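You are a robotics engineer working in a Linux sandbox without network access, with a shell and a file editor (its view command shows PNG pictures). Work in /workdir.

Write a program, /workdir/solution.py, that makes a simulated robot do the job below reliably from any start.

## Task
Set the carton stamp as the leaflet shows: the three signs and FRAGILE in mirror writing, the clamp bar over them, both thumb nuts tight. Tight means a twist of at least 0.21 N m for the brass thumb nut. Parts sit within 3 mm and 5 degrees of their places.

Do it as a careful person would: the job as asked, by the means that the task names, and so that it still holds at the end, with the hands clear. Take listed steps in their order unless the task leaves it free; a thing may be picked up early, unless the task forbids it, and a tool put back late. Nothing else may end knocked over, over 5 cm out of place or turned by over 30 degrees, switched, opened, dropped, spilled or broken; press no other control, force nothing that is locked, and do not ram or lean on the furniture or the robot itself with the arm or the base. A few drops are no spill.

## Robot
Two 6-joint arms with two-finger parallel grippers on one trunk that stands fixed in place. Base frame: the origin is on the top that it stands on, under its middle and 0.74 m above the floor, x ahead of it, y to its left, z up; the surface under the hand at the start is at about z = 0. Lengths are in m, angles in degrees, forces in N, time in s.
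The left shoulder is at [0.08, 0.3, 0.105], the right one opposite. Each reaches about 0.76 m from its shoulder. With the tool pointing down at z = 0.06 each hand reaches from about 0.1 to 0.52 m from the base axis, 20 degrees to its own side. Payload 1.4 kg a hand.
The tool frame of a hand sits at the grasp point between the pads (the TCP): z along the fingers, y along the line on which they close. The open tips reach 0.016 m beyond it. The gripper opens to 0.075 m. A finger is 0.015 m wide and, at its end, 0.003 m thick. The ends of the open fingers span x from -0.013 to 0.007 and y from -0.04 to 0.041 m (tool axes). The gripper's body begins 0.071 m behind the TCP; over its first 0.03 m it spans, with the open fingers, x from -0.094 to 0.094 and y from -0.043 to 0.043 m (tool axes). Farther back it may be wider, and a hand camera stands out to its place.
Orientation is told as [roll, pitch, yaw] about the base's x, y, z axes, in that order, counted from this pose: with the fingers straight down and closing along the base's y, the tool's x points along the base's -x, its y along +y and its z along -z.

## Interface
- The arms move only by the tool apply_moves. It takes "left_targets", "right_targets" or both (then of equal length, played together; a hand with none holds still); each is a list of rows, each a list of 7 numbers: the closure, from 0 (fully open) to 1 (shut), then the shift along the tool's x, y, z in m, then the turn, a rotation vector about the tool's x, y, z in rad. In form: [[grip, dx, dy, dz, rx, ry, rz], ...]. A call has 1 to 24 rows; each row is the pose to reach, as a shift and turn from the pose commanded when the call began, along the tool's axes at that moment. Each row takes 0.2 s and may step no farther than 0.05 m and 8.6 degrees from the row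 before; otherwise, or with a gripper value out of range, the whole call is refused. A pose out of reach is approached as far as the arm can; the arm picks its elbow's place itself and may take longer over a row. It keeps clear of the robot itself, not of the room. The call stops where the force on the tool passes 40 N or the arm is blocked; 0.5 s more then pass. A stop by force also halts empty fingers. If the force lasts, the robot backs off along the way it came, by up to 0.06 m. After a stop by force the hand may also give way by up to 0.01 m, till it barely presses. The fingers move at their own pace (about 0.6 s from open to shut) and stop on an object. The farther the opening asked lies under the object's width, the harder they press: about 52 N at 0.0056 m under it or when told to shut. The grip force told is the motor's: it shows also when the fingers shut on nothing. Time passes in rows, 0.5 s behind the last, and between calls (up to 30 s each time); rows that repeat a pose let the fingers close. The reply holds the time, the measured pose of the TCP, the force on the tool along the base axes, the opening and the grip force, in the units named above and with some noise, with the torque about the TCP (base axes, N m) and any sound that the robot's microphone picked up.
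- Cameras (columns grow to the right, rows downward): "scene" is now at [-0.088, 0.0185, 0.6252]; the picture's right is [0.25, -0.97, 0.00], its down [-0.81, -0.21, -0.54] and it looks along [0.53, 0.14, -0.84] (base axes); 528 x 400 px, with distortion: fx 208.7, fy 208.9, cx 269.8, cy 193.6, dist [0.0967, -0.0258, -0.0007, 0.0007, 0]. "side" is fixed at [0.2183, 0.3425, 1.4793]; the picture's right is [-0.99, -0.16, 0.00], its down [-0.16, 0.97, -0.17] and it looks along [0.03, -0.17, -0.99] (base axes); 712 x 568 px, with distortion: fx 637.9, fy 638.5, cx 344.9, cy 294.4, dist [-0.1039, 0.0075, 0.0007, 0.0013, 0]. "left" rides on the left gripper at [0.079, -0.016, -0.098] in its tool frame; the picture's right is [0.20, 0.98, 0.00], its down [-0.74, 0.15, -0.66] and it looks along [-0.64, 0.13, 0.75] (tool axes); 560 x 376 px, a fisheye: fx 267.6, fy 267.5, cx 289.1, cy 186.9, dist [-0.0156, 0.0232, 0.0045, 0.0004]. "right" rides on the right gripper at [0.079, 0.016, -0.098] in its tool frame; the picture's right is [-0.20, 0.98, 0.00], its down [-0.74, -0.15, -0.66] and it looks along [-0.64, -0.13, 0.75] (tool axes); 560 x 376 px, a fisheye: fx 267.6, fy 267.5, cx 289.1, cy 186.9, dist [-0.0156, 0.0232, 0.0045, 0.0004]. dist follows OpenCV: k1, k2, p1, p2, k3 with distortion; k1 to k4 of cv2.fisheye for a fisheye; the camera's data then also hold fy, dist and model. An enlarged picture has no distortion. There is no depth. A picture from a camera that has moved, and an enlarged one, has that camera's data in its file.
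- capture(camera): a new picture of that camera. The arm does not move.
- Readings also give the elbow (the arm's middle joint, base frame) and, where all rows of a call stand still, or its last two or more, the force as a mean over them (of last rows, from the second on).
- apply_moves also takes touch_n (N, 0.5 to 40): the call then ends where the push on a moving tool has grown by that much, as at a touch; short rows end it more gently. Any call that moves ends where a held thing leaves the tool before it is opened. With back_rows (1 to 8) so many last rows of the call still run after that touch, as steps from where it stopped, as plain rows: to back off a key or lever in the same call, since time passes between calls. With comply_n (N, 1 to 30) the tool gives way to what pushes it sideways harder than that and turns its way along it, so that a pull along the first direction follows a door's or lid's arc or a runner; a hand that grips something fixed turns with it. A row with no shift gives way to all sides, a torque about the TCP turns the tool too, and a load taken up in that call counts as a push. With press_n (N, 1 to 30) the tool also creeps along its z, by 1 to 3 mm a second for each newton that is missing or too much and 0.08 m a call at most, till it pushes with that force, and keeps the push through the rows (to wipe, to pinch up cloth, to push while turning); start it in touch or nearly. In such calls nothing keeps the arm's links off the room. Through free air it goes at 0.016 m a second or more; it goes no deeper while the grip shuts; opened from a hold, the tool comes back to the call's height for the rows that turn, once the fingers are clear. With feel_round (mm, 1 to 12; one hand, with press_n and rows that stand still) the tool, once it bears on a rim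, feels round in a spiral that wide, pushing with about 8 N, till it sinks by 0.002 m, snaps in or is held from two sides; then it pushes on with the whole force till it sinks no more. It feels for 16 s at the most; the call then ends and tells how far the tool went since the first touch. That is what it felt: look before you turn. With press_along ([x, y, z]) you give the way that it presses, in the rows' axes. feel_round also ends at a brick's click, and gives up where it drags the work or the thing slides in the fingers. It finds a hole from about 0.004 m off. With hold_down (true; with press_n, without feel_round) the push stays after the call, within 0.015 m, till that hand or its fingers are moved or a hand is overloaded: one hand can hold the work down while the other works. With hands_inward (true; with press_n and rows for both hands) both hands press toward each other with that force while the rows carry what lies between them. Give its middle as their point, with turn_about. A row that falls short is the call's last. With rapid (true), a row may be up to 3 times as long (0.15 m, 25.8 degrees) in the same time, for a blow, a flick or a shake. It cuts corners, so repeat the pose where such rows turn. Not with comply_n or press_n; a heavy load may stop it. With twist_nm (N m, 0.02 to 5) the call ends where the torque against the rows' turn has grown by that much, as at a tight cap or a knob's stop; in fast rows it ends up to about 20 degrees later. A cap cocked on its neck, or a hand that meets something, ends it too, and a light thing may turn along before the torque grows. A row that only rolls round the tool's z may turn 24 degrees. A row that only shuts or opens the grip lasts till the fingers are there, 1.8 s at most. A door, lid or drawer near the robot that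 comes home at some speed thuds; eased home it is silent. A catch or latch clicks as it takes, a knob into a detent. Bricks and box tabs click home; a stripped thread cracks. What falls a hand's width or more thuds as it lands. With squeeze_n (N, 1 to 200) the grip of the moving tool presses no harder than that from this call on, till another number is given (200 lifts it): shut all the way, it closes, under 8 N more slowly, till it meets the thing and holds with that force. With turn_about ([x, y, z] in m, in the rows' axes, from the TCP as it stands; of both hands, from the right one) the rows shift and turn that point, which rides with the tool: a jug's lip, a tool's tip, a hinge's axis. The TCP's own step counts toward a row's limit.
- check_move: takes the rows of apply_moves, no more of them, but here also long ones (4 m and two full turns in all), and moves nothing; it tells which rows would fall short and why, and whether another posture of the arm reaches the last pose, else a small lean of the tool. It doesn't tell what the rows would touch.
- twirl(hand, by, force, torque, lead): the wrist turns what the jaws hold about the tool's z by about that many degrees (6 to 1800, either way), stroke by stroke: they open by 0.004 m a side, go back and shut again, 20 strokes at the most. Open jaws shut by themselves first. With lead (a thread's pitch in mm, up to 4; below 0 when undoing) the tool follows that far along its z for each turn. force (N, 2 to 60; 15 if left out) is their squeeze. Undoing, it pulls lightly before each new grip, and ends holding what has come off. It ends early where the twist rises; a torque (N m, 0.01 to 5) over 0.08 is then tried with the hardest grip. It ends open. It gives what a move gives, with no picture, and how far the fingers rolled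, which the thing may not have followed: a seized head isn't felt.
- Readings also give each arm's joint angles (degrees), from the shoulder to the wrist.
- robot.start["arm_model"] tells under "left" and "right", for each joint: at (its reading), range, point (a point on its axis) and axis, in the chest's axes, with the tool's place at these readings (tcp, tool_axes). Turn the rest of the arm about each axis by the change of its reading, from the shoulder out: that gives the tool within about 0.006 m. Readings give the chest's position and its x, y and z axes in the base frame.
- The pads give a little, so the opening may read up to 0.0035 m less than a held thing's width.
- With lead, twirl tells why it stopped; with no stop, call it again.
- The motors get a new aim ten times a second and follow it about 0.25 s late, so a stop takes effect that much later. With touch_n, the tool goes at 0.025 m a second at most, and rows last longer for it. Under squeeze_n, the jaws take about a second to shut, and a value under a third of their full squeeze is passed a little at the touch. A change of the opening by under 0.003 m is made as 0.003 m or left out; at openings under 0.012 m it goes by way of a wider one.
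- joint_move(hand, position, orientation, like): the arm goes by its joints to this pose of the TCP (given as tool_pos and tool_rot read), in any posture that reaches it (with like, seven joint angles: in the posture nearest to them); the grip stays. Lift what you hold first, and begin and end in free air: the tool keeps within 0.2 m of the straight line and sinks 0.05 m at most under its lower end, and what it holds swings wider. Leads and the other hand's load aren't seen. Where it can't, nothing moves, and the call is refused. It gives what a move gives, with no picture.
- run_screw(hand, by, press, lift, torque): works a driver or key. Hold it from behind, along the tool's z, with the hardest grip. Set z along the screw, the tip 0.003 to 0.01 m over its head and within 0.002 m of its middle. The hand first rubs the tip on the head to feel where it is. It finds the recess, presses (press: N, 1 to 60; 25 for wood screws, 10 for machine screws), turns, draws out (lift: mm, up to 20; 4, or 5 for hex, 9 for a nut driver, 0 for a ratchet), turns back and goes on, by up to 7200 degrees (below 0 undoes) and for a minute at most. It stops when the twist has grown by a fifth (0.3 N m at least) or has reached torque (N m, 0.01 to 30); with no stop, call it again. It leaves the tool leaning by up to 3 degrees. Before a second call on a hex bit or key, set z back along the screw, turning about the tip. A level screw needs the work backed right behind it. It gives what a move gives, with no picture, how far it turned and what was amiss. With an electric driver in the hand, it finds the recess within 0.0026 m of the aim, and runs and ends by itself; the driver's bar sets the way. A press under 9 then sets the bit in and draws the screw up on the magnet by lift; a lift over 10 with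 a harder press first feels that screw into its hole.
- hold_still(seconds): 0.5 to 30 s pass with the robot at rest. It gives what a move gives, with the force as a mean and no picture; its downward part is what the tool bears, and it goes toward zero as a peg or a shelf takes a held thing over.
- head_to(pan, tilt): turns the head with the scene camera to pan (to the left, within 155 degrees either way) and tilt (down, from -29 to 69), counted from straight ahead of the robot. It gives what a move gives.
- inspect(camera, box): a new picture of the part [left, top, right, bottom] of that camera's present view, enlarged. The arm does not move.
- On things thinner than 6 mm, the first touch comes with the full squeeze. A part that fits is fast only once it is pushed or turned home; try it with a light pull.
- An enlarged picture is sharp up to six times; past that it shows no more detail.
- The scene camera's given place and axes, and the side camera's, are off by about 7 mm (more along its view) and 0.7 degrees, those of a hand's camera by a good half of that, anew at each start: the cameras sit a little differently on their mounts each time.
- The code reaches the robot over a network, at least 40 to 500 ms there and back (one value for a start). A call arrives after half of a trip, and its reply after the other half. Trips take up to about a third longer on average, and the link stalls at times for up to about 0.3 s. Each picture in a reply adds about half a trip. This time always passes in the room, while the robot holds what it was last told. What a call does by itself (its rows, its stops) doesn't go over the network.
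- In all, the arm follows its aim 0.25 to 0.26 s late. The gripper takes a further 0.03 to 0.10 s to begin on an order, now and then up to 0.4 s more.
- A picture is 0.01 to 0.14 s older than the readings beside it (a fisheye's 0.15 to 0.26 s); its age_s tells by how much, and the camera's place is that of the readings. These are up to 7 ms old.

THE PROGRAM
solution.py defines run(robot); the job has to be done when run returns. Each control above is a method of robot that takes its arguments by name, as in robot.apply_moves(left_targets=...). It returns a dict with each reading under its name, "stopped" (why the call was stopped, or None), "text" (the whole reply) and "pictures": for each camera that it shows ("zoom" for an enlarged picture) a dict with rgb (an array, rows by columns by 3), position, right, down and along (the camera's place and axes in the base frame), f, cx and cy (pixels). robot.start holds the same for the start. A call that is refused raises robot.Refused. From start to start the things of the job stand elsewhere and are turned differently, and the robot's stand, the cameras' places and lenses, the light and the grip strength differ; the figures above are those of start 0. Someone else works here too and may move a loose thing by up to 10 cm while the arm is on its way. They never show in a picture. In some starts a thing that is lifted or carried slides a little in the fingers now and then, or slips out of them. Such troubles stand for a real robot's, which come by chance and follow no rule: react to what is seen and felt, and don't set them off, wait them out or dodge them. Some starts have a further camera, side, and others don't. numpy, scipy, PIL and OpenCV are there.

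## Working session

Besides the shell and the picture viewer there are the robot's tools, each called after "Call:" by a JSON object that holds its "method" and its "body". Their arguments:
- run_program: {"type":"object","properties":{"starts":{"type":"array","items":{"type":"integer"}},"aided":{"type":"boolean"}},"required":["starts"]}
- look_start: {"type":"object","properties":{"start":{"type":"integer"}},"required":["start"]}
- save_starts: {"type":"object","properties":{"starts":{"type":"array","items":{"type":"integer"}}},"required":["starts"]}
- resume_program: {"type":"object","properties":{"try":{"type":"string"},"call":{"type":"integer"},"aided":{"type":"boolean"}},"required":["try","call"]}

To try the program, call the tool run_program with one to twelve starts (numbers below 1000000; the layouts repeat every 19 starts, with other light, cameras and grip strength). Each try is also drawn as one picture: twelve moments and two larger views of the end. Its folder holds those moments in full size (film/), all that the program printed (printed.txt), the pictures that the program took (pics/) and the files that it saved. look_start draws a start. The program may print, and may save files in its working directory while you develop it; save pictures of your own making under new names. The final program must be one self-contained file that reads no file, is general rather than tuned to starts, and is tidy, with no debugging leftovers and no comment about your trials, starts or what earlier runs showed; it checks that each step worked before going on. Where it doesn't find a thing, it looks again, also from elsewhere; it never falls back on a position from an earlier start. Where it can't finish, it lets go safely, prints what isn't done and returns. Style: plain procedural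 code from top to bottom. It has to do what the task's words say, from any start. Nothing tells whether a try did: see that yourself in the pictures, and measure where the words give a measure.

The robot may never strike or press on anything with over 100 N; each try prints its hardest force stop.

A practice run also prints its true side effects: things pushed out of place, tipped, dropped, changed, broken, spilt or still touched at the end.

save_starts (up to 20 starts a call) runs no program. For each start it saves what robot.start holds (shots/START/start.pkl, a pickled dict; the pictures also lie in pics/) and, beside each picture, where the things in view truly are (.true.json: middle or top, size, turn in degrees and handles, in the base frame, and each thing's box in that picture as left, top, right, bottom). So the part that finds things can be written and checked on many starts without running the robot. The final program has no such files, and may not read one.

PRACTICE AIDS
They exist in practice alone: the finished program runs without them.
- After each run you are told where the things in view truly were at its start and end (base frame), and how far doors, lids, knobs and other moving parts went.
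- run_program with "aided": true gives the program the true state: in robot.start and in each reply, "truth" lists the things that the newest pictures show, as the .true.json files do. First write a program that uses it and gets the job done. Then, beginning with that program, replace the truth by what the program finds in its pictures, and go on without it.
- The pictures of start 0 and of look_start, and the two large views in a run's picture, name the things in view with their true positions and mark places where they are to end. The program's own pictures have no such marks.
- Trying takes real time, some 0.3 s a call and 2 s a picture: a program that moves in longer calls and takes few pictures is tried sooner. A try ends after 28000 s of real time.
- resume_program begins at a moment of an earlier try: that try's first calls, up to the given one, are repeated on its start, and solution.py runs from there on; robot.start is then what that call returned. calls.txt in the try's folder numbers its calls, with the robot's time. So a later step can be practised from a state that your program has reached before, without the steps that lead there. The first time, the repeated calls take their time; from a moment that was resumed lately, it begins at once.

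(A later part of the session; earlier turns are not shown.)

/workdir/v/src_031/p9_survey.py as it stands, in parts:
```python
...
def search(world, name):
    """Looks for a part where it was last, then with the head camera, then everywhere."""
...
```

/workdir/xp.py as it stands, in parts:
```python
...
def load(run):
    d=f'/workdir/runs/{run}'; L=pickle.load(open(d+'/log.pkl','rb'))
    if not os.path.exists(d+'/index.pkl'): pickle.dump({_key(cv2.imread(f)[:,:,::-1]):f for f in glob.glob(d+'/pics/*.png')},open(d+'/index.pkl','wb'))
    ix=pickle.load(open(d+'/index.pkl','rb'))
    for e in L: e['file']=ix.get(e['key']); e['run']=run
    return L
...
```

Call:
{"method": "run_program", "body": {"starts": [13,14,16,17], "aided": true}}

```text
start 13: the program ran to its end; ended at 1436 s after 727 calls; force stops 0; side effects: none; picture: runs/031_start13/film.png
truly, at the start (base frame, m): letter f type block middle [0.409, 0.238, 0.014], turned -67.0 degrees; letter r type block middle [0.361, 0.48, 0.014], turned 163.0 degrees; letter a type block middle [0.37, 0.364, 0.014], turned 153.0 degrees; letter g type block middle [0.379, 0.307, 0.014], turned -34.0 degrees; letter i type block middle [0.43, 0.002, 0.014], turned 52.0 degrees; letter l type block middle [0.182, 0.276, 0.014], turned -64.0 degrees; letter e type block middle [0.272, 0.23, 0.014], turned 77.0 degrees; arrows type block middle [0.085, -0.123, 0.014], turned -8.0 degrees; umbrella type block middle [0.324, -0.263, 0.014], turned -99.0 degrees; glass type block middle [0.216, -0.06, 0.014], turned 30.0 degrees; clamp bar middle [0.498, 0.244, 0.009], turned -86.0 degrees; brass thumb nut middle [0.405, -0.268, 0.006], turned -168.0 degrees; brass thumb nut middle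 [0.276, -0.358, 0.006], turned 149.0 degrees; letter k type block middle [0.407, 0.41, 0.014], turned -90.0 degrees; letter p type block middle [0.275, 0.344, 0.014], turned 0.0 degrees; type setting chart middle [0.594, -0.163, 0.107], turned -87.0 degrees
truly, at the end (base frame, m): letter f type block middle [0.294, -0.026, 0.019], turned -90.0 degrees; letter r type block middle [0.294, -0.001, 0.019], turned -90.0 degrees; letter a type block middle [0.294, 0.024, 0.019], turned -91.0 degrees; letter g type block middle [0.294, 0.05, 0.019], turned -90.0 degrees; letter i type block middle [0.294, 0.075, 0.019], turned 89.0 degrees; letter l type block middle [0.294, 0.101, 0.019], turned -89.0 degrees; letter e type block middle [0.294, 0.127, 0.019], turned -90.0 degrees; arrows type block middle [0.353, -0.008, 0.019], turned -90.0 degrees; umbrella type block middle [0.352, 0.05, 0.019], turned -90.0 degrees; glass type block middle [0.353, 0.108, 0.019], turned -91.0 degrees; clamp bar middle [0.32, 0.051, 0.022], turned -90.0 degrees; brass thumb nut middle [0.32, 0.178, 0.025], turned -112.0 degrees; brass thumb nut middle [0.32, -0.078, 0.025], turned -106.0 degrees; letter p type block middle [0.275, 0.344, 0.014], turned 0.0 degrees; letter k type block middle [0.407, 0.41, 0.014], turned -90.0 degrees
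[258] FORCED G [368. 316.  27.]
[259] LOST after lift 0.0 None
[332] SHORT ["left hand out of reach, approached as far as the arm can: row 11 (row 11: the arm would meet the robot's body; short by 0.008 m and 0.0 degrees)"] [[-0.3, 1.0, 1.4]]
[727] The stamp is set.

start 14: the program ran to its end; ended at 1718 s after 743 calls; force stops 0; side effects: none; picture: runs/031_start14/film.png
truly, at the start (base frame, m): letter f type block middle [0.172, 0.003, 0.014], turned 48.0 degrees; letter r type block middle [0.225, 0.216, 0.014], turned -25.0 degrees; letter a type block middle [0.261, 0.292, 0.014], turned -78.0 degrees; letter g type block middle [0.345, 0.268, 0.014], turned -118.0 degrees; letter i type block middle [0.314, 0.399, 0.014], turned -161.0 degrees; letter l type block middle [0.298, 0.488, 0.014], turned -3.0 degrees; letter e type block middle [0.411, 0.3, 0.014], turned -22.0 degrees; arrows type block middle [0.41, -0.16, 0.014], turned -174.0 degrees; umbrella type block middle [0.527, -0.35, 0.014], turned -97.0 degrees; glass type block middle [0.526, -0.109, 0.014], turned 43.0 degrees; clamp bar middle [0.437, 0.031, 0.009], turned -96.0 degrees; brass thumb nut middle [0.2, -0.304, 0.006], turned -171.0 degrees; brass thumb nut middle [0.22, -0.203, 0.006], turned -69.0 degrees; letter k type block middle [0.407, 0.41, 0.014], turned -90.0 degrees; letter p type block middle [0.275, 0.344, 0.014], turned 0.0 degrees; carton stamp leaflet middle [0.602, 0.263, 0.133], turned -88.0 degrees
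truly, at the end (base frame, m): letter f type block middle [0.294, -0.026, 0.019], turned -90.0 degrees; letter r type block middle [0.294, -0.001, 0.019], turned -90.0 degrees; letter a type block middle [0.294, 0.025, 0.019], turned -90.0 degrees; letter g type block middle [0.294, 0.05, 0.019], turned -91.0 degrees; letter i type block middle [0.294, 0.076, 0.019], turned 88.0 degrees; letter l type block middle [0.294, 0.101, 0.019], turned -90.0 degrees; letter e type block middle [0.294, 0.126, 0.019], turned -90.0 degrees; arrows type block middle [0.353, -0.008, 0.019], turned -90.0 degrees; umbrella type block middle [0.352, 0.05, 0.019], turned -90.0 degrees; glass type block middle [0.353, 0.108, 0.019], turned -90.0 degrees; clamp bar middle [0.32, 0.051, 0.022], turned -90.0 degrees; brass thumb nut middle [0.32, 0.178, 0.025], turned -112.0 degrees; brass thumb nut middle [0.32, -0.078, 0.025], turned -16.0 degrees; letter p type block middle [0.275, 0.344, 0.014], turned 0.0 degrees; letter k type block middle [0.407, 0.41, 0.014], turned -90.0 degrees
[92] FORCED glass [347. 109.  54.]
[92] LOST or tipped glass 0.0 1
[242] FORCED A [287.  28.  49.]
[242] LOST or tipped A 0.0 0
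[743] The stamp is set.

start 16: the program ran to its end; ended at 1565 s after 764 calls; force stops 0; side effects: none; picture: runs/031_start16/film.png
truly, at the start (base frame, m): letter f type block middle [0.154, 0.062, 0.014], turned -35.0 degrees; letter r type block middle [0.193, 0.176, 0.014], turned -155.0 degrees; letter a type block middle [0.306, 0.168, 0.014], turned 149.0 degrees; letter g type block middle [0.447, 0.264, 0.014], turned 50.0 degrees; letter i type block middle [0.371, 0.22, 0.014], turned 107.0 degrees; letter l type block middle [0.235, 0.296, 0.014], turned -168.0 degrees; letter e type block middle [0.406, 0.363, 0.014], turned -64.0 degrees; arrows type block middle [0.186, -0.321, 0.014], turned -8.0 degrees; umbrella type block middle [0.224, -0.455, 0.014], turned 82.0 degrees; glass type block middle [0.179, -0.154, 0.014], turned 78.0 degrees; clamp bar middle [0.436, 0.016, 0.009], turned -88.0 degrees; brass thumb nut middle [0.436, -0.163, 0.006], turned -129.0 degrees; brass thumb nut middle [0.493, -0.431, 0.006], turned -148.0 degrees; letter k type block middle [0.407, 0.31, 0.014], turned -90.0 degrees; letter p type block middle [0.275, 0.244, 0.014], turned 0.0 degrees; type setting chart middle [0.624, -0.314, 0.107], turned -90.0 degrees
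truly, at the end (base frame, m): letter f type block middle [0.294, -0.126, 0.019], turned -89.0 degrees; letter r type block middle [0.294, -0.101, 0.019], turned -90.0 degrees; letter a type block middle [0.294, -0.075, 0.019], turned -90.0 degrees; letter g type block middle [0.294, -0.05, 0.019], turned -91.0 degrees; letter i type block middle [0.294, -0.024, 0.019], turned 89.0 degrees; letter l type block middle [0.295, 0.001, 0.019], turned -90.0 degrees; letter e type block middle [0.294, 0.026, 0.019], turned -91.0 degrees; arrows type block middle [0.353, -0.108, 0.019], turned -90.0 degrees; umbrella type block middle [0.353, -0.05, 0.019], turned -90.0 degrees; glass type block middle [0.353, 0.008, 0.019], turned -90.0 degrees; clamp bar middle [0.32, -0.051, 0.022], turned -90.0 degrees; brass thumb nut middle [0.32, -0.178, 0.025], turned -91.0 degrees; brass thumb nut middle [0.32, 0.078, 0.025], turned -96.0 degrees; letter p type block middle [0.275, 0.244, 0.014], turned 0.0 degrees; letter k type block middle [0.407, 0.31, 0.014], turned -90.0 degrees
[133] SHORT ["right hand out of reach, approached as far as the arm can: row 9 (row 9: the arm would meet the robot's body; short by 0.006 m and 0.0 degrees)"] [[0.7, -0.1, 2.9]]
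[211] NOT SET F
[250] FORCED A [252.  89.  65.]
[250] LOST or tipped A 0.0 1
[275] SHORT ["left hand out of reach, approached as far as the arm can: row 11 (row 11: the arm would meet the robot's body; short by 0.007 m and 0.0 degrees)"] [[0.2, -0.2, 0.7]]
[281] LOST or tipped A 0.0211 12
[764] The stamp is set.

start 17: the program ran to its end; ended at 1802 s after 889 calls; force stops 0; side effects: none; picture: runs/031_start17/film.png
truly, at the start (base frame, m): letter r type block middle [0.499, 0.282, 0.014], turned -112.0 degrees; letter a type block middle [0.394, 0.248, 0.014], turned -54.0 degrees; letter g type block middle [0.199, 0.138, 0.014], turned -97.0 degrees; letter i type block middle [0.414, 0.51, 0.014], turned -62.0 degrees; letter l type block middle [0.333, 0.333, 0.014], turned 164.0 degrees; letter e type block middle [0.339, 0.271, 0.014], turned -53.0 degrees; arrows type block middle [0.345, -0.284, 0.014], turned 157.0 degrees; umbrella type block middle [0.249, -0.164, 0.014], turned -49.0 degrees; glass type block middle [0.172, -0.113, 0.014], turned 116.0 degrees; clamp bar middle [0.449, -0.022, 0.009], turned -83.0 degrees; brass thumb nut middle [0.132, -0.24, 0.006], turned -75.0 degrees; brass thumb nut middle [0.332, -0.183, 0.006], turned -47.0 degrees; letter k type block middle [0.407, 0.41, 0.014], turned -90.0 degrees; letter p type block middle [0.275, 0.344, 0.014], turned 0.0 degrees; carton stamp leaflet middle [0.638, 0.258, 0.133], turned -91.0 degrees; type setting chart middle [0.633, -0.167, 0.107], turned -87.0 degrees
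truly, at the end (base frame, m): letter f type block middle [0.293, -0.026, 0.019], turned -90.0 degrees; letter r type block middle [0.294, -0.001, 0.019], turned -90.0 degrees; letter a type block middle [0.294, 0.025, 0.019], turned -90.0 degrees; letter g type block middle [0.294, 0.05, 0.019], turned -91.0 degrees; letter i type block middle [0.294, 0.075, 0.019], turned 89.0 degrees; letter l type block middle [0.294, 0.101, 0.019], turned -90.0 degrees; letter e type block middle [0.294, 0.127, 0.019], turned -90.0 degrees; arrows type block middle [0.353, -0.008, 0.019], turned -90.0 degrees; umbrella type block middle [0.353, 0.05, 0.019], turned -90.0 degrees; glass type block middle [0.353, 0.108, 0.019], turned -90.0 degrees; clamp bar middle [0.319, 0.049, 0.022], turned -90.0 degrees; brass thumb nut middle [0.32, 0.178, 0.025], turned -81.0 degrees; brass thumb nut middle [0.32, -0.078, 0.025], turned 75.0 degrees; letter p type block middle [0.275, 0.344, 0.014], turned 0.0 degrees; letter k type block middle [0.407, 0.41, 0.014], turned -90.0 degrees
[189] TOO CLOSE R
[503] STOP apply_moves stopped in row 23 (right hand): the arm was blocked (arm near the robot's body); the commanded pose is now the
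[889] The stamp is set.
```

```bash
cd /workdir
cp -r src v/src_031; sed -n '/^\[49[0-9] /,/^\[530 /p' runs/031_start17/trace.txt | cut -c1-260 | head -30; echo; sed -n '/^\[20[0-9] /,/^\[222 /p' runs/031_start16/trace.txt | cut -c1-160 | head -24; echo;  sed -n '/^\[17[0-9] /,/^\[192 /p' runs/031_start17/trace.txt | cut -c1-160 | tail -12
```

```text
[491 955] check right hand would fall short: row 20, 21, 22, 23, 24 (row 20: the arm would meet the robot's body; short by 0.041 m and 0.0 degrees; no clear posture reaches the last pose from here; it does with the t
[492 955] check right hand would fall short: row 14, 18, 19, 20, 21, 22, 23, 24 (row 14: the arm would meet the robot's body; short by 0.003 m and 0.0 degrees; no clear posture reaches the last pose from here)
[493 955] check right hand would fall short: row 14, 17, 18, 19, 20, 21, 22, 23, 24 (row 14: the arm would meet the robot's body; short by 0.005 m and 0.0 degrees; no clear posture reaches the last pose from here; it
[494 955] check right hand would fall short: row 14, 17, 18, 19, 20, 21, 22, 23, 24 (row 14: the arm would meet the robot's body; short by 0.004 m and 0.0 degrees; no clear posture reaches the last pose from here; it
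[495 955] check right hand would fall short: row 18, 23 (row 18: the arm would meet the robot's body; short by 0.005 m and 0.0 degrees; another posture of the arm reaches the last pose)
[496 955] check right hand would fall short: row 24 (row 24: the arm would meet the robot's body; short by 0.015 m and 0.0 degrees; no clear posture reaches the last pose from here; it does with the tool turned by [-
[498 955] check right hand would fall short: row 18, 20, 21, 22, 23, 24 (row 18: the arm would meet the robot's body; short by 0.005 m and 0.0 degrees; no clear posture reaches the last pose from here; it does with t
[501 972] check left hand would fall short: row 14, 18, 19, 20, 21, 22, 23, 24 (row 14: the arm would meet the other arm; short by 0.003 m and 0.0 degrees; no clear posture reaches the last pose from here)
[502 972] check right hand would fall short: row 18, 19, 20, 21, 22, 23, 24 (row 18: the arm would meet the robot's body; short by 0.011 m and 0.0 degrees; no clear posture reaches the last pose from here)
[502 972] PLAN first nut 972.0 right 330 16.278820596099706 [ 0.19 -0.08  0.  ]
[503 979] STOP apply_moves stopped in row 23 (right hand): the arm was blocked (arm near the robot's body); the commanded pose is now the
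[505 979] look first nut 0.76 [-0.1  1.7  3.9] 0.2
[506 979] check right hand would fall short: row 14, 15, 16, 17, 18, 19, 20, 21, 22, 23, 24 (row 14: the arm would meet the robot's body; short by 0.021 m and 0.0 degrees; no clear posture reaches the last pose from 
[507 979] check right hand would fall short: row 14, 15, 16, 17, 18, 19, 20, 21, 22, 23, 24 (row 14: the arm would meet the robot's body; short by 0.011 m and 0.0 degrees; no clear posture reaches the last pose from 
[508 979] check right hand would fall short: row 14, 17, 18, 19, 20, 21, 22, 23, 24 (row 14: the arm would meet the robot's body; short by 0.004 m and 0.0 degrees; no clear posture reaches the last pose from here)
[509 979] check right hand would fall short: row 18, 20, 23, 24 (row 18: the arm would meet the robot's body; short by 0.012 m and 0.0 degrees; no clear posture reaches the last pose from here; it does with the tool 
[510 979] check right hand would fall short: row 14, 15, 16, 17, 18, 19, 20, 21, 22, 23, 24 (row 14: the arm would meet the robot's body; short by 0.018 m and 0.0 degrees; no clear posture reaches the last pose from 
[511 979] check right hand would fall short: row 14, 15, 16, 17, 18, 19, 20, 21, 22, 23, 24 (row 14: the arm would meet the robot's body; short by 0.013 m and 0.0 degrees; no clear posture reaches the last pose from 
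[512 979] check right hand would fall short: row 14, 15, 17, 18, 19, 20, 21, 22, 23, 24 (row 14: the arm would meet the robot's body; short by 0.011 m and 0.0 degrees; no clear posture reaches the last pose from here
[513 979] check right hand would fall short: row 14, 15, 17, 18, 19, 20, 21, 22, 23, 24 (row 14: the arm would meet the robot's body; short by 0.008 m and 0.0 degrees; no clear posture reaches the last pose from here
[514 979] check right hand would fall short: row 5, 6, 7, 8, 9, 10, 11, 12, 13, 14, 15, 16, 17, 18, 19, 20, 21, 22, 23, 24 (row 5: the arm would meet the robot's body; short by 0.004 m and 2.0 degrees; no clear postu
[515 979] check right hand would fall short: row 18, 19, 20, 21, 22, 23, 24 (row 18: the arm would meet the robot's body; short by 0.006 m and 0.0 degrees; no clear posture reaches the last pose from here)
[516 979] check right hand would fall short: row 14, 15, 16, 17, 18, 19, 20, 21, 22, 23, 24 (row 14: the arm would meet the robot's body; short by 0.017 m and 0.0 degrees; no clear posture reaches the last pose from 
[517 979] check right hand would fall short: row 14, 15, 16, 17, 18, 19, 20, 21, 22, 23, 24 (row 14: the arm would meet the robot's body; short by 0.016 m and 0.0 degrees; no clear posture reaches the last pose from 
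[518 979] check right hand would fall short: row 14, 15, 16, 17, 18, 19, 20, 21, 22, 23, 24 (row 14: the arm would meet the robot's body; short by 0.013 m and 0.0 degrees; no clear posture reaches the last pose from 
[519 979] check right hand would fall short: row 14, 15, 16, 17, 18, 19, 20, 21, 22, 23, 24 (row 14: the arm would meet the robot's body; short by 0.012 m and 0.0 degrees; no clear posture reaches the last pose from 
[520 979] check right hand would fall short: row 14, 15, 16, 17, 18, 19, 20, 21, 22, 23, 24 (row 14: the arm would meet the robot's body; short by 0.017 m and 0.0 degrees; no clear posture reaches the last pose from 
[521 979] check right hand would fall short: row 14, 18, 19, 20, 21, 22, 23, 24 (row 14: the arm would meet the robot's body; short by 0.003 m and 0.0 degrees; no clear posture reaches the last pose from here)
[522 979] check right hand would fall short: row 5, 6, 7, 8, 9, 10, 11, 12, 13, 14, 15, 16, 17, 18, 19, 20, 21, 22, 23, 24 (row 5: the arm would meet the robot's body; short by 0.003 m and 3.0 degrees; another postur
[523 979] check right hand would fall short: row 5, 6, 8, 9, 10, 11, 12, 13, 14, 15, 16, 17, 18, 19, 20, 21, 22, 23, 24 (row 5: the arm would meet the robot's body; short by 0.003 m and 2.0 degrees; no clear posture 

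[200 348] held F 0.63 [ 0.   0.3  0.  -0.3  0.1 -0.3]
[201 348] chase 0.71 96 [-0.5  -1.61 -0.06 -0.03 -0.07  0.08]
[202 352]   line [[-1.4, 0.4, -0.7], [-1.4, 0.4, -0.6]]
[204 357]   line [[-0.8, 0.0, -0.4], [-0.8, -0.0, -0.3]]
[206 362]   line [[-0.7, -0.3, -1.1], [-0.7, -0.3, -1.0]]
[207 365]   sunk [[-0.5, -0.8, 0.5], [-0.5, -0.8, 0.5]] [0.8, 0.1, 6.2] None
[210 368] chase 0.79 156 [-0.2  -2.36  0.52 -0.05 -0.16 -0.05]
[211 368]    glyph F 0.92 (np.float64(0.72), 'P', 1)
[211 368] is_set F 0.53 [[-0.5, -1.5, 3.1], [-0.6, -1.4, 2.7]]
[211 368] NOT SET F
[211 368] SEARCH F
[214 373]    glyph F 0.89 (np.float64(0.78), 'P', 1)
[214 373] look F 0.62 [ 0.1 -0.1  0.1] 0.5
[216 376] chase 0.81 252 [-0.35 -0.88 -0.07 -0.11 -0.14 -0.02]
[217 376]    glyph F 0.93 (np.float64(0.79), 'P', 1)
[217 376] is_set F 0.61 [[-0.0, 0.8, 0.4], [0.2, 0.5, 0.3]]
[217 376] MARK F 217
[219 382] PLAN R 156.7 left 270 10.0 [ 0.28 -0.1   0.01]
[223 392]    glyph R 0.98 (np.float64(0.79), 'P', 1)
[223 392] look R 0.61 [-0.7 -0.5 -0.1] 0.6
[224 397] grasp [-1.5  0.7 -0.7]
[225 398] width 0.0211
[227 400] held R 0.62 [-0.3  0.5 -0.6 -0.5  0.3 -0.3]
[229 405] held R 0.69 [ 0.6  0.1 -0.3  0.2  0.7 -0. ]

[855 1735]   nut 0.62 [316.4 -82.8  20.8] 1.0
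[855 1735]   grip [-0.9 -0.7 -0.8]
[863 1759]   nut 0.6 [316.8 -83.2  20.5] 0.8
[863 1759]   grip [-3.8  0.4 -3. ]
[867 1765]   nut 0.63 [316.5 -82.9  20.2] 0.9
[867 1765]   grip [ 0.5 -0.   0.2]
[874 1777]   nut 0.65 [316.5 -82.9  20.4] 0.7
[874 1777]   grip [ 0.   1.4 -0. ]
[883 1790] wrench 16 0.51
[887 1794]   nut 0.64 [316.9 -84.5  21.2] 0.8
[887 1794] MARK second nut 887
[889 1802] The stamp is set.
```

```bash
cd /workdir && cat > t18.py <<'E'
import re,sys,numpy as np
# statistics of traces
T=[l for f in sys.argv[1:] for l in open(f)]
def nums(s): return [float(x) for x in re.findall(r'-?\d+\.?\d*(?:e-?\d+)?',s)]
def pct(n,v): 
    if len(v): print(n,len(v),np.percentile(v,[0,2,10,50,90,98,100]).round(2))
for k in('look','held','is_set'):
    for grp,rx in(('block','[A-Z]|glass|umbrella|arrows'),('bar','bar'),('nut',r'\w+ nut')):
        pct(k+' '+grp,[float(m[1]) for l in T for m in [re.search(rf'\] {k} (?:{rx}) ([\d.]+) ',l)] if m])
pct('chase',[float(m[1]) for l in T for m in [re.search(r'\] chase ([\d.]+) ',l)] if m])
pct('nut',[float(m[1]) for l in T for m in [re.search(r'\]   nut ([\d.]+) ',l)] if m])
pct('bar',[float(m[1]) for l in T for m in [re.search(r'\]    bar ([\d.]+) ',l)] if m])
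pct('glyph',[float(m[1]) for l in T for m in [re.search(r'glyph \w+ ([\d.]+) ',l)] if m])
pct('sight',[float(m[1]) for l in T for m in [re.search(r'sight \w+ \w+ ([\d.]+) ',l)] if m])
pct('head chase',[float(m[1]) for l in T for m in [re.search(r'head chase ([\d.]+) ',l)] if m])
pct('grasp',[max(map(abs,nums(l.split('grasp')[1]))) for l in T if '] grasp' in l])
pct('wrench angle',[nums(l.split('wrench')[1])[0] for l in T if 'wrench' in l]); pct('wrench Nm',[nums(l.split('wrench')[1])[1] for l in T if 'wrench' in l])
S={};n=None
for l in T:
    if '] PLAN' in l: n=l.split()[3]; n='letter' if len(n)==1 else 'nut' if n in('first','second') else n if n=='bar' else 'sign'
    if 'sunk' in l: S.setdefault(n,[]).append(nums(l.split('sunk')[1])[2]<2.5)
print({k:f'{sum(v)}/{len(v)}' for k,v in S.items()})
E
python3 t18.py runs/031_*/trace.txt
```

```text
look block 65 [0.   0.4  0.51 0.58 0.72 0.77 0.86]
look nut 22 [0.   0.   0.   0.74 0.84 0.92 0.97]
held block 122 [0.46 0.52 0.56 0.63 0.73 0.81 0.84]
held bar 8 [0.57 0.57 0.57 0.66 0.74 0.76 0.77]
held nut 38 [0.73 0.74 0.78 0.86 0.93 0.95 0.95]
is_set block 81 [0.42 0.43 0.47 0.63 0.84 0.88 0.88]
is_set bar 4 [0.5  0.5  0.52 0.56 0.63 0.65 0.65]
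chase 156 [0.52 0.56 0.68 0.76 0.86 0.88 0.9 ]
nut 125 [0.6  0.61 0.65 0.74 0.8  0.83 0.85]
bar 12 [0.17 0.18 0.23 0.56 0.67 0.71 0.72]
glyph 149 [0.11 0.31 0.92 0.96 0.99 1.   1.  ]
sight 68 [0.66 0.7  0.75 0.88 0.93 0.95 0.95]
head chase 4 [0.83 0.83 0.84 0.85 0.85 0.85 0.85]
grasp 78 [ 0.3   0.45  0.67  1.25  2.   11.66 38.5 ]
wrench angle 8 [16. 16. 16. 18. 18. 18. 18.]
wrench Nm 8 [0.51 0.51 0.51 0.52 0.56 0.58 0.59]
{'sign': '12/12', 'letter': '27/44', 'bar': '4/4', 'nut': '8/11'}
```

```bash
cd /workdir && grep -v "check" runs/031_start17/trace.txt | sed -n '/^\[47[0-9] /,/^\[700 /p' | cut -c1-150 | head -60; python3 - <<'E'
import pickle
C=pickle.load(open('/workdir/runs/031_start17/calls.pkl','rb'))
for c in C:
    if c['n']==503: print(c['reply']['text'][:1200])
E
```

```text
clock: 979.3
left_tool_pos: [0.0972, 0.5195, 0.1226]
left_tool_rot: [2.2, 0.7, 82.3]
left_force: [-1.0, 0.4, 0.9]
left_torque: [0.02, 0.0, 0.02]
left_grip_width: 0.075
left_grip_force: 0.0
left_joint angles: [-79.4, -0.5, 0.0, 105.8, 75.5, 92.1, 2.9]
left_elbow: [0.063, 0.317, 0.3689]
right_tool_pos: [0.1379, -0.2372, 0.083]
right_tool_rot: [-8.4, 10.9, -26.1]
right_force: [0.0, -0.1, -1.3]
right_torque: [-0.03, -0.03, 0.01]
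right_grip_width: 0.06
right_grip_force: 0.1
right_joint angles: [18.4, -19.2, 0.0, 133.5, 79.3, 88.4, 43.6]
right_elbow: [-0.003, -0.3211, 0.3538]
right joints allow a turn about the tool's z of: [0.0, -50.0]
chest position: [-0.0001, 0.0001, 0.1049]
chest axes: [[1.0, 0.0, 0.0], [0.0, 1.0, 0.0], [0.0, 0.0, 1.0]]
head pan, tilt: [0.0, 55.0]
stops so far: 1
stopped in row 23 (right hand): the arm was blocked (arm near the robot's body); the commanded pose is now the measured one
```

```bash
cd /workdir && awk -F'[][ ]' '$2>=470 && $2<=700' runs/031_start17/trace.txt | grep -v "check" | cut -c1-150 | head -70; grep -h "grasp \[" runs/031_*/trace.txt | grep -E "[0-9]{2}\.[0-9]|[ -][4-9]\.[0-9]"
```

```text
[502 972] PLAN first nut 972.0 right 330 16.278820596099706 [ 0.19 -0.08  0.  ]
[503 979] STOP apply_moves stopped in row 23 (right hand): the arm was blocked (arm near the robot's body); the commanded pose is now the
[505 979] look first nut 0.76 [-0.1  1.7  3.9] 0.2
[543 993] PLAN first nut 993.1 right 0 26.40075756488817 [ 0.19 -0.08  0.  ]
[547 1004] look first nut 0.77 [-0.7  1.6  4.2] 0.4
[548 1008] grasp [-0.3  0.3 -0.9]
[549 1009] width 0.0268
[551 1011] held first nut 0.75 [-0.5 -1.   0.6  2.2  0.1 -0.2]
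[554 1019] held first nut 0.76 [-0.2 -0.3 -0.1  0.6 -0.1  0.1]
[558 1027] PLAN first nut 923.5 left 60 0.0 [0.32 0.17 0.02]
[564 1045] look first nut 0.84 [ 0.5 -0.3  1.5] 0.1
[565 1050] grasp [-1.3  3.  -0.8]
[567 1055] grasp [-0.6 -0.7  0.5]
[568 1057] width 0.026
[570 1059] held first nut 0.85 [ 1.1  0.3 -0.4 -0.4 -0.5  0.4]
[573 1069] held first nut 0.82 [0.2 0.2 2.2 0.1 0.5 0.1]
[574 1069] chase 0.69 48 [ 0.88  0.57  0.72 -0.02 -0.04 -0.02]
[575 1074]   line [[-1.1, 2.1, -1.2]]
[577 1079]   line [[-1.1, 1.6, -2.0]]
[579 1084]   line [[0.5, 0.6, -1.5]]
[580 1086]   sunk [[0.5, 0.6, 2.9]] [3.4, -0.7, 8.7] None
[581 1086] held first nut 0.88 [ 0.2  0.   0.1 -0.1 -0.   0. ]
[584 1091] held first nut 0.81 [0.  0.  0.  0.1 0.1 0.1]
[585 1091] chase 0.68 48 [ 0.72  0.61  0.71 -0.02 -0.06 -0.06]
[586 1096]   line [[-1.0, 1.9, -2.7]]
[588 1101]   line [[-0.3, 1.2, -0.1]]
[590 1106]   line [[0.0, 0.6, 0.5]]
[591 1108]   sunk [[0.3, 0.6, 2.5]] [1.4, 0.5, 7.8] None
[592 1108] held first nut 0.87 [-0.1 -0.1 -0.1 -0.  -0.1 -0. ]
[595 1113] held first nut 0.81 [-0.2  0.  -0.   0.1  0.   0.1]
[596 1113] chase 0.69 48 [ 0.78  0.46  0.76 -0.02 -0.06 -0.08]
[597 1118]   line [[0.5, 1.9, -2.0]]
[599 1123]   line [[-0.3, 1.8, -1.3]]
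[601 1128]   line [[0.8, 0.4, -0.8]]
[602 1130]   sunk [[-0.3, -0.5, -0.8]] [0.9, 0.3, 4.4] None
[603 1130] held first nut 0.92 [ 0.1 -0.2 -0.1  0.2 -0.6  0. ]
[610 1149]   nut 0.8 [320.5 175.4  27.4] 0.4
[610 1149]   grip [-0.7  0.5  0.6]
[618 1169]   nut 0.78 [320.5 175.4  26.9] 0.4
[618 1169]   grip [ 0.4  1.8 -2.1]
[626 1189]   nut 0.8 [320.5 175.2  26.4] 0.3
[626 1189]   grip [ 1.4  1.9 -1.3]
[634 1209]   nut 0.76 [320.6 175.3  25.5] 0.3
[634 1209]   grip [-0.1  2.2 -1.4]
[642 1230]   nut 0.74 [320.5 175.1  25. ] 0.3
[642 1230]   grip [-0.1  2.3 -1.5]
[650 1250]   nut 0.78 [320.3 175.2  24.5] 0.4
[650 1250]   grip [ 0.2  1.8 -0.5]
[658 1270]   nut 0.78 [320.6 175.2  23.9] 0.3
[658 1270]   grip [-0.9  1.5 -1.5]
[666 1290]   nut 0.78 [320.4 175.1  23.2] 0.4
[666 1290]   grip [-0.2  2.8 -0.2]
[670 1297]   nut 0.78 [320.4 175.4  23. ] 0.4
[670 1297]   grip [ 0.1  0.5 -0.9]
[678 1317]   nut 0.77 [320.6 175.4  22.6] 0.3
[678 1317]   grip [-0.   2.2 -0.5]
[686 1337]   nut 0.76 [320.4 175.2  21.9] 0.4
[686 1337]   grip [-1.5  3.1 -0.1]
[690 1344]   nut 0.76 [320.4 175.4  21.9] 0.4
[690 1344]   grip [ 1.2 -0.3 -0.9]
[698 1368]   nut 0.71 [320.4 175.4  21.4] 0.4
[698 1368]   grip [-0.1  2.6 -0.8]
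[140 334] grasp [-1.3  0.9 -5.4]
[133 249] grasp [-0.2  1.1 38.5]
```

```bash
cd /workdir && cat > t19.py <<'E'
import re,sys,numpy as np
np.set_printoptions(precision=1,suppress=True)
def nums(s): return [float(x) for x in re.findall(r'-?\d+\.?\d*(?:e-?\d+)?',s)]
for f in sys.argv[1:]:
    o={}
    for l in open(f):
        if '] PLAN' in l: p=l.split(); n=p[3]; key=(p[5][0],p[6])
        if ' line ' in l: ln=np.array(nums(l.split('line')[1])).reshape(-1,3).mean(0)
        if 'sunk' in l and len(n)==1:
            v=np.array(nums(l.split('sunk')[1])[:6]).reshape(2,3).mean(0); o.setdefault(key,[]).append((n,v[2]<2.5,ln[:2],v[:2]))
    for k,v in o.items():
        print(f[5:16],k,'ok',np.mean([e[3] for e in v if e[1]],0),np.std([e[3] for e in v if e[1]],0),sum(e[1] for e in v),'| fail',' '.join(f"{e[0]}{e[2]}" for e in v if not e[1]))
E
python3 t19.py runs/024_*/trace.txt runs/03[01]_*/trace.txt
```

```text
024_start10 ('l', '270') ok [ 0.4 -0.7] [0.3 0.5] 6 | fail F[-0.9 -0.2] A[-0.2  0.1] L[-0.8  0.1] L[-0.8 -0.3] L[-0.3 -0.1] E[-0.2 -0.5] E[ 0.2 -0.1] E[-0.1 -0.8] E[0.1 0.2] E[-0.3 -0.3] E[ 0.3 -0.5]
024_start10 ('l', '90') ok [-0.1 -0.8] [0. 0.] 1 | fail 
024_start3/ ('r', '90') ok [0.2 0.9] [0. 0.] 1 | fail 
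024_start3/ ('l', '270') ok [0.4 0.3] [0.5 0.3] 6 | fail G[-0.6  0. ] L[-0.3 -0.2] L[-0.2  0.5]
024_start5/ ('r', '270') ok [ 0.6 -0.8] [0.2 0.3] 3 | fail F[0.  0.7] F[-0.2  0.6]
024_start5/ ('r', '90') ok [-0.7 -0.3] [0.1 0.2] 4 | fail 
024_start6/ ('r', '90') ok [ 0.2 -0.8] [0.1 0.3] 2 | fail F[-0.2  0.6]
024_start6/ ('l', '270') ok [ 1.  -0.5] [0.3 0.1] 4 | fail R[-0.1  0.3] R[0.2 0. ] R[-0.2 -0.3] A[ 0.  -0.5] A[-0.3  0.4] A[-0.5 -0.5] L[0.3 0.3] E[-0.6  0.2]
024_start6/ ('l', '90') ok [ 0.6 -0.2] [0. 0.] 1 | fail I[-0.1  0.4] I[-0.2  0.3] I[-0.5  0.4] I[-0.6  0.1]
024_start7/ ('r', '90') ok [-0.5 -0.4] [0.2 0.2] 6 | fail 
024_start7/ ('l', '270') ok [-0.1 -0.9] [0. 0.] 1 | fail 
024_start8/ ('l', '270') ok [-0.6 -0.4] [0.3 0.6] 7 | fail A[-0.3  0.5] G[-0.3 -0.1] I[-0.2 -0.2] L[-0.1  0.2]
030_start11 ('r', '90') ok [-0.7  0. ] [0.2 0.1] 5 | fail 
030_start11 ('l', '270') ok [-0.5  0.2] [0.  0.4] 2 | fail I[-0.5  0.5] E[-0.6  0.5]
030_start12 ('r', '90') ok [0.5 0.2] [0.1 0.1] 5 | fail 
030_start12 ('l', '270') ok [0.5 0. ] [0.4 0.4] 3 | fail E[-0.7  0.4] E[-0.4 -0.3] E[ 0.4 -0.2]
031_start13 ('l', '270') ok [-0.1  0.5] [0.3 0.3] 5 | fail A[ 0.1 -0.5] L[ 0.3 -0.9]
031_start13 ('r', '90') ok [-0.1  1.1] [0. 0.] 1 | fail 
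031_start13 ('r', '270') ok [0.2 0.6] [0. 0.] 1 | fail 
031_start14 ('l', '270') ok [-0.2 -0.5] [0.1 0.3] 6 | fail E[ 0.  -0.3]
031_start16 ('r', '90') ok [-0.8 -0.5] [0.3 0.5] 3 | fail L[-0.3  0.2]
031_start16 ('l', '270') ok [ 0.1 -0.8] [0.2 0.4] 4 | fail 
031_start17 ('l', '270') ok [ 1.3 -0.1] [0.2 0.1] 5 | fail F[-0.5  0.2] R[0.3 0.2] R[ 0.3 -0.2] G[-0.5 -0.5] G[-0.3  0.4] L[-1.1 -0.2]
031_start17 ('r', '90') ok [0.7 0.7] [0. 0.] 1 | fail 
031_start17 ('l', '90') ok [0.3 0.9] [0. 0.] 1 | fail I[ 0.6 -0.4] I[-0.4 -0.4] I[-0.6  0.5] I[-0.6 -0.4] I[ 0.1 -0.2] I[-0.3 -0.1] I[-0.5 -0.3]
```

```bash
cd /workdir && ls && cat build.sh && wc -l src/*.py && cat solution.py
```

```text
__pycache__
blk1.py
blk2.py
blk3.py
blk4.py
build.sh
ch1.py
core.py
dev_solution.py
dev_truth.py
dv.py
ed.py
exlib.py
fit.py
g1.py
g2.py
geo.py
km.py
m1.py
m2.py
m3.py
m4.py
m5.py
m6.py
m7.py
m8.py
m9.py
mont.py
pics
runs
shots
solution.py
src
start0
t1.py
t10.py
t11.py
t12.py
t13.py
t14.py
t15.py
t16.py
t17.py
t18.py
t19.py
t2.py
t3.py
t4.py
t5.py
t6.py
t7.py
t8.py
t9.py
v
xp.py
#!/bin/sh
cd /workdir && python3 - <<'P'
import glob
open('core.py','w').write('\n'.join(open(f).read().rstrip('\n')+'\n\n' for f in sorted(glob.glob('src/p*.py'))).rstrip('\n')+'\n')
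P
    20 src/p1_head.py
   292 src/p2_math.py
    63 src/p3_shapes.py
   165 src/p4_models.py
   156 src/p5_arm.py
   234 src/p6_find.py
   107 src/p6_strays.py
    68 src/p7_see.py
   179 src/p8_plan.py
   205 src/p9_survey.py
   257 src/pa_grasp.py
   373 src/pb_steps.py
    72 src/pz_run.py
  2191 total
import sys; sys.path.insert(0,'/workdir')
import xp
def run(robot): xp.dev_run(robot,0.06)
```

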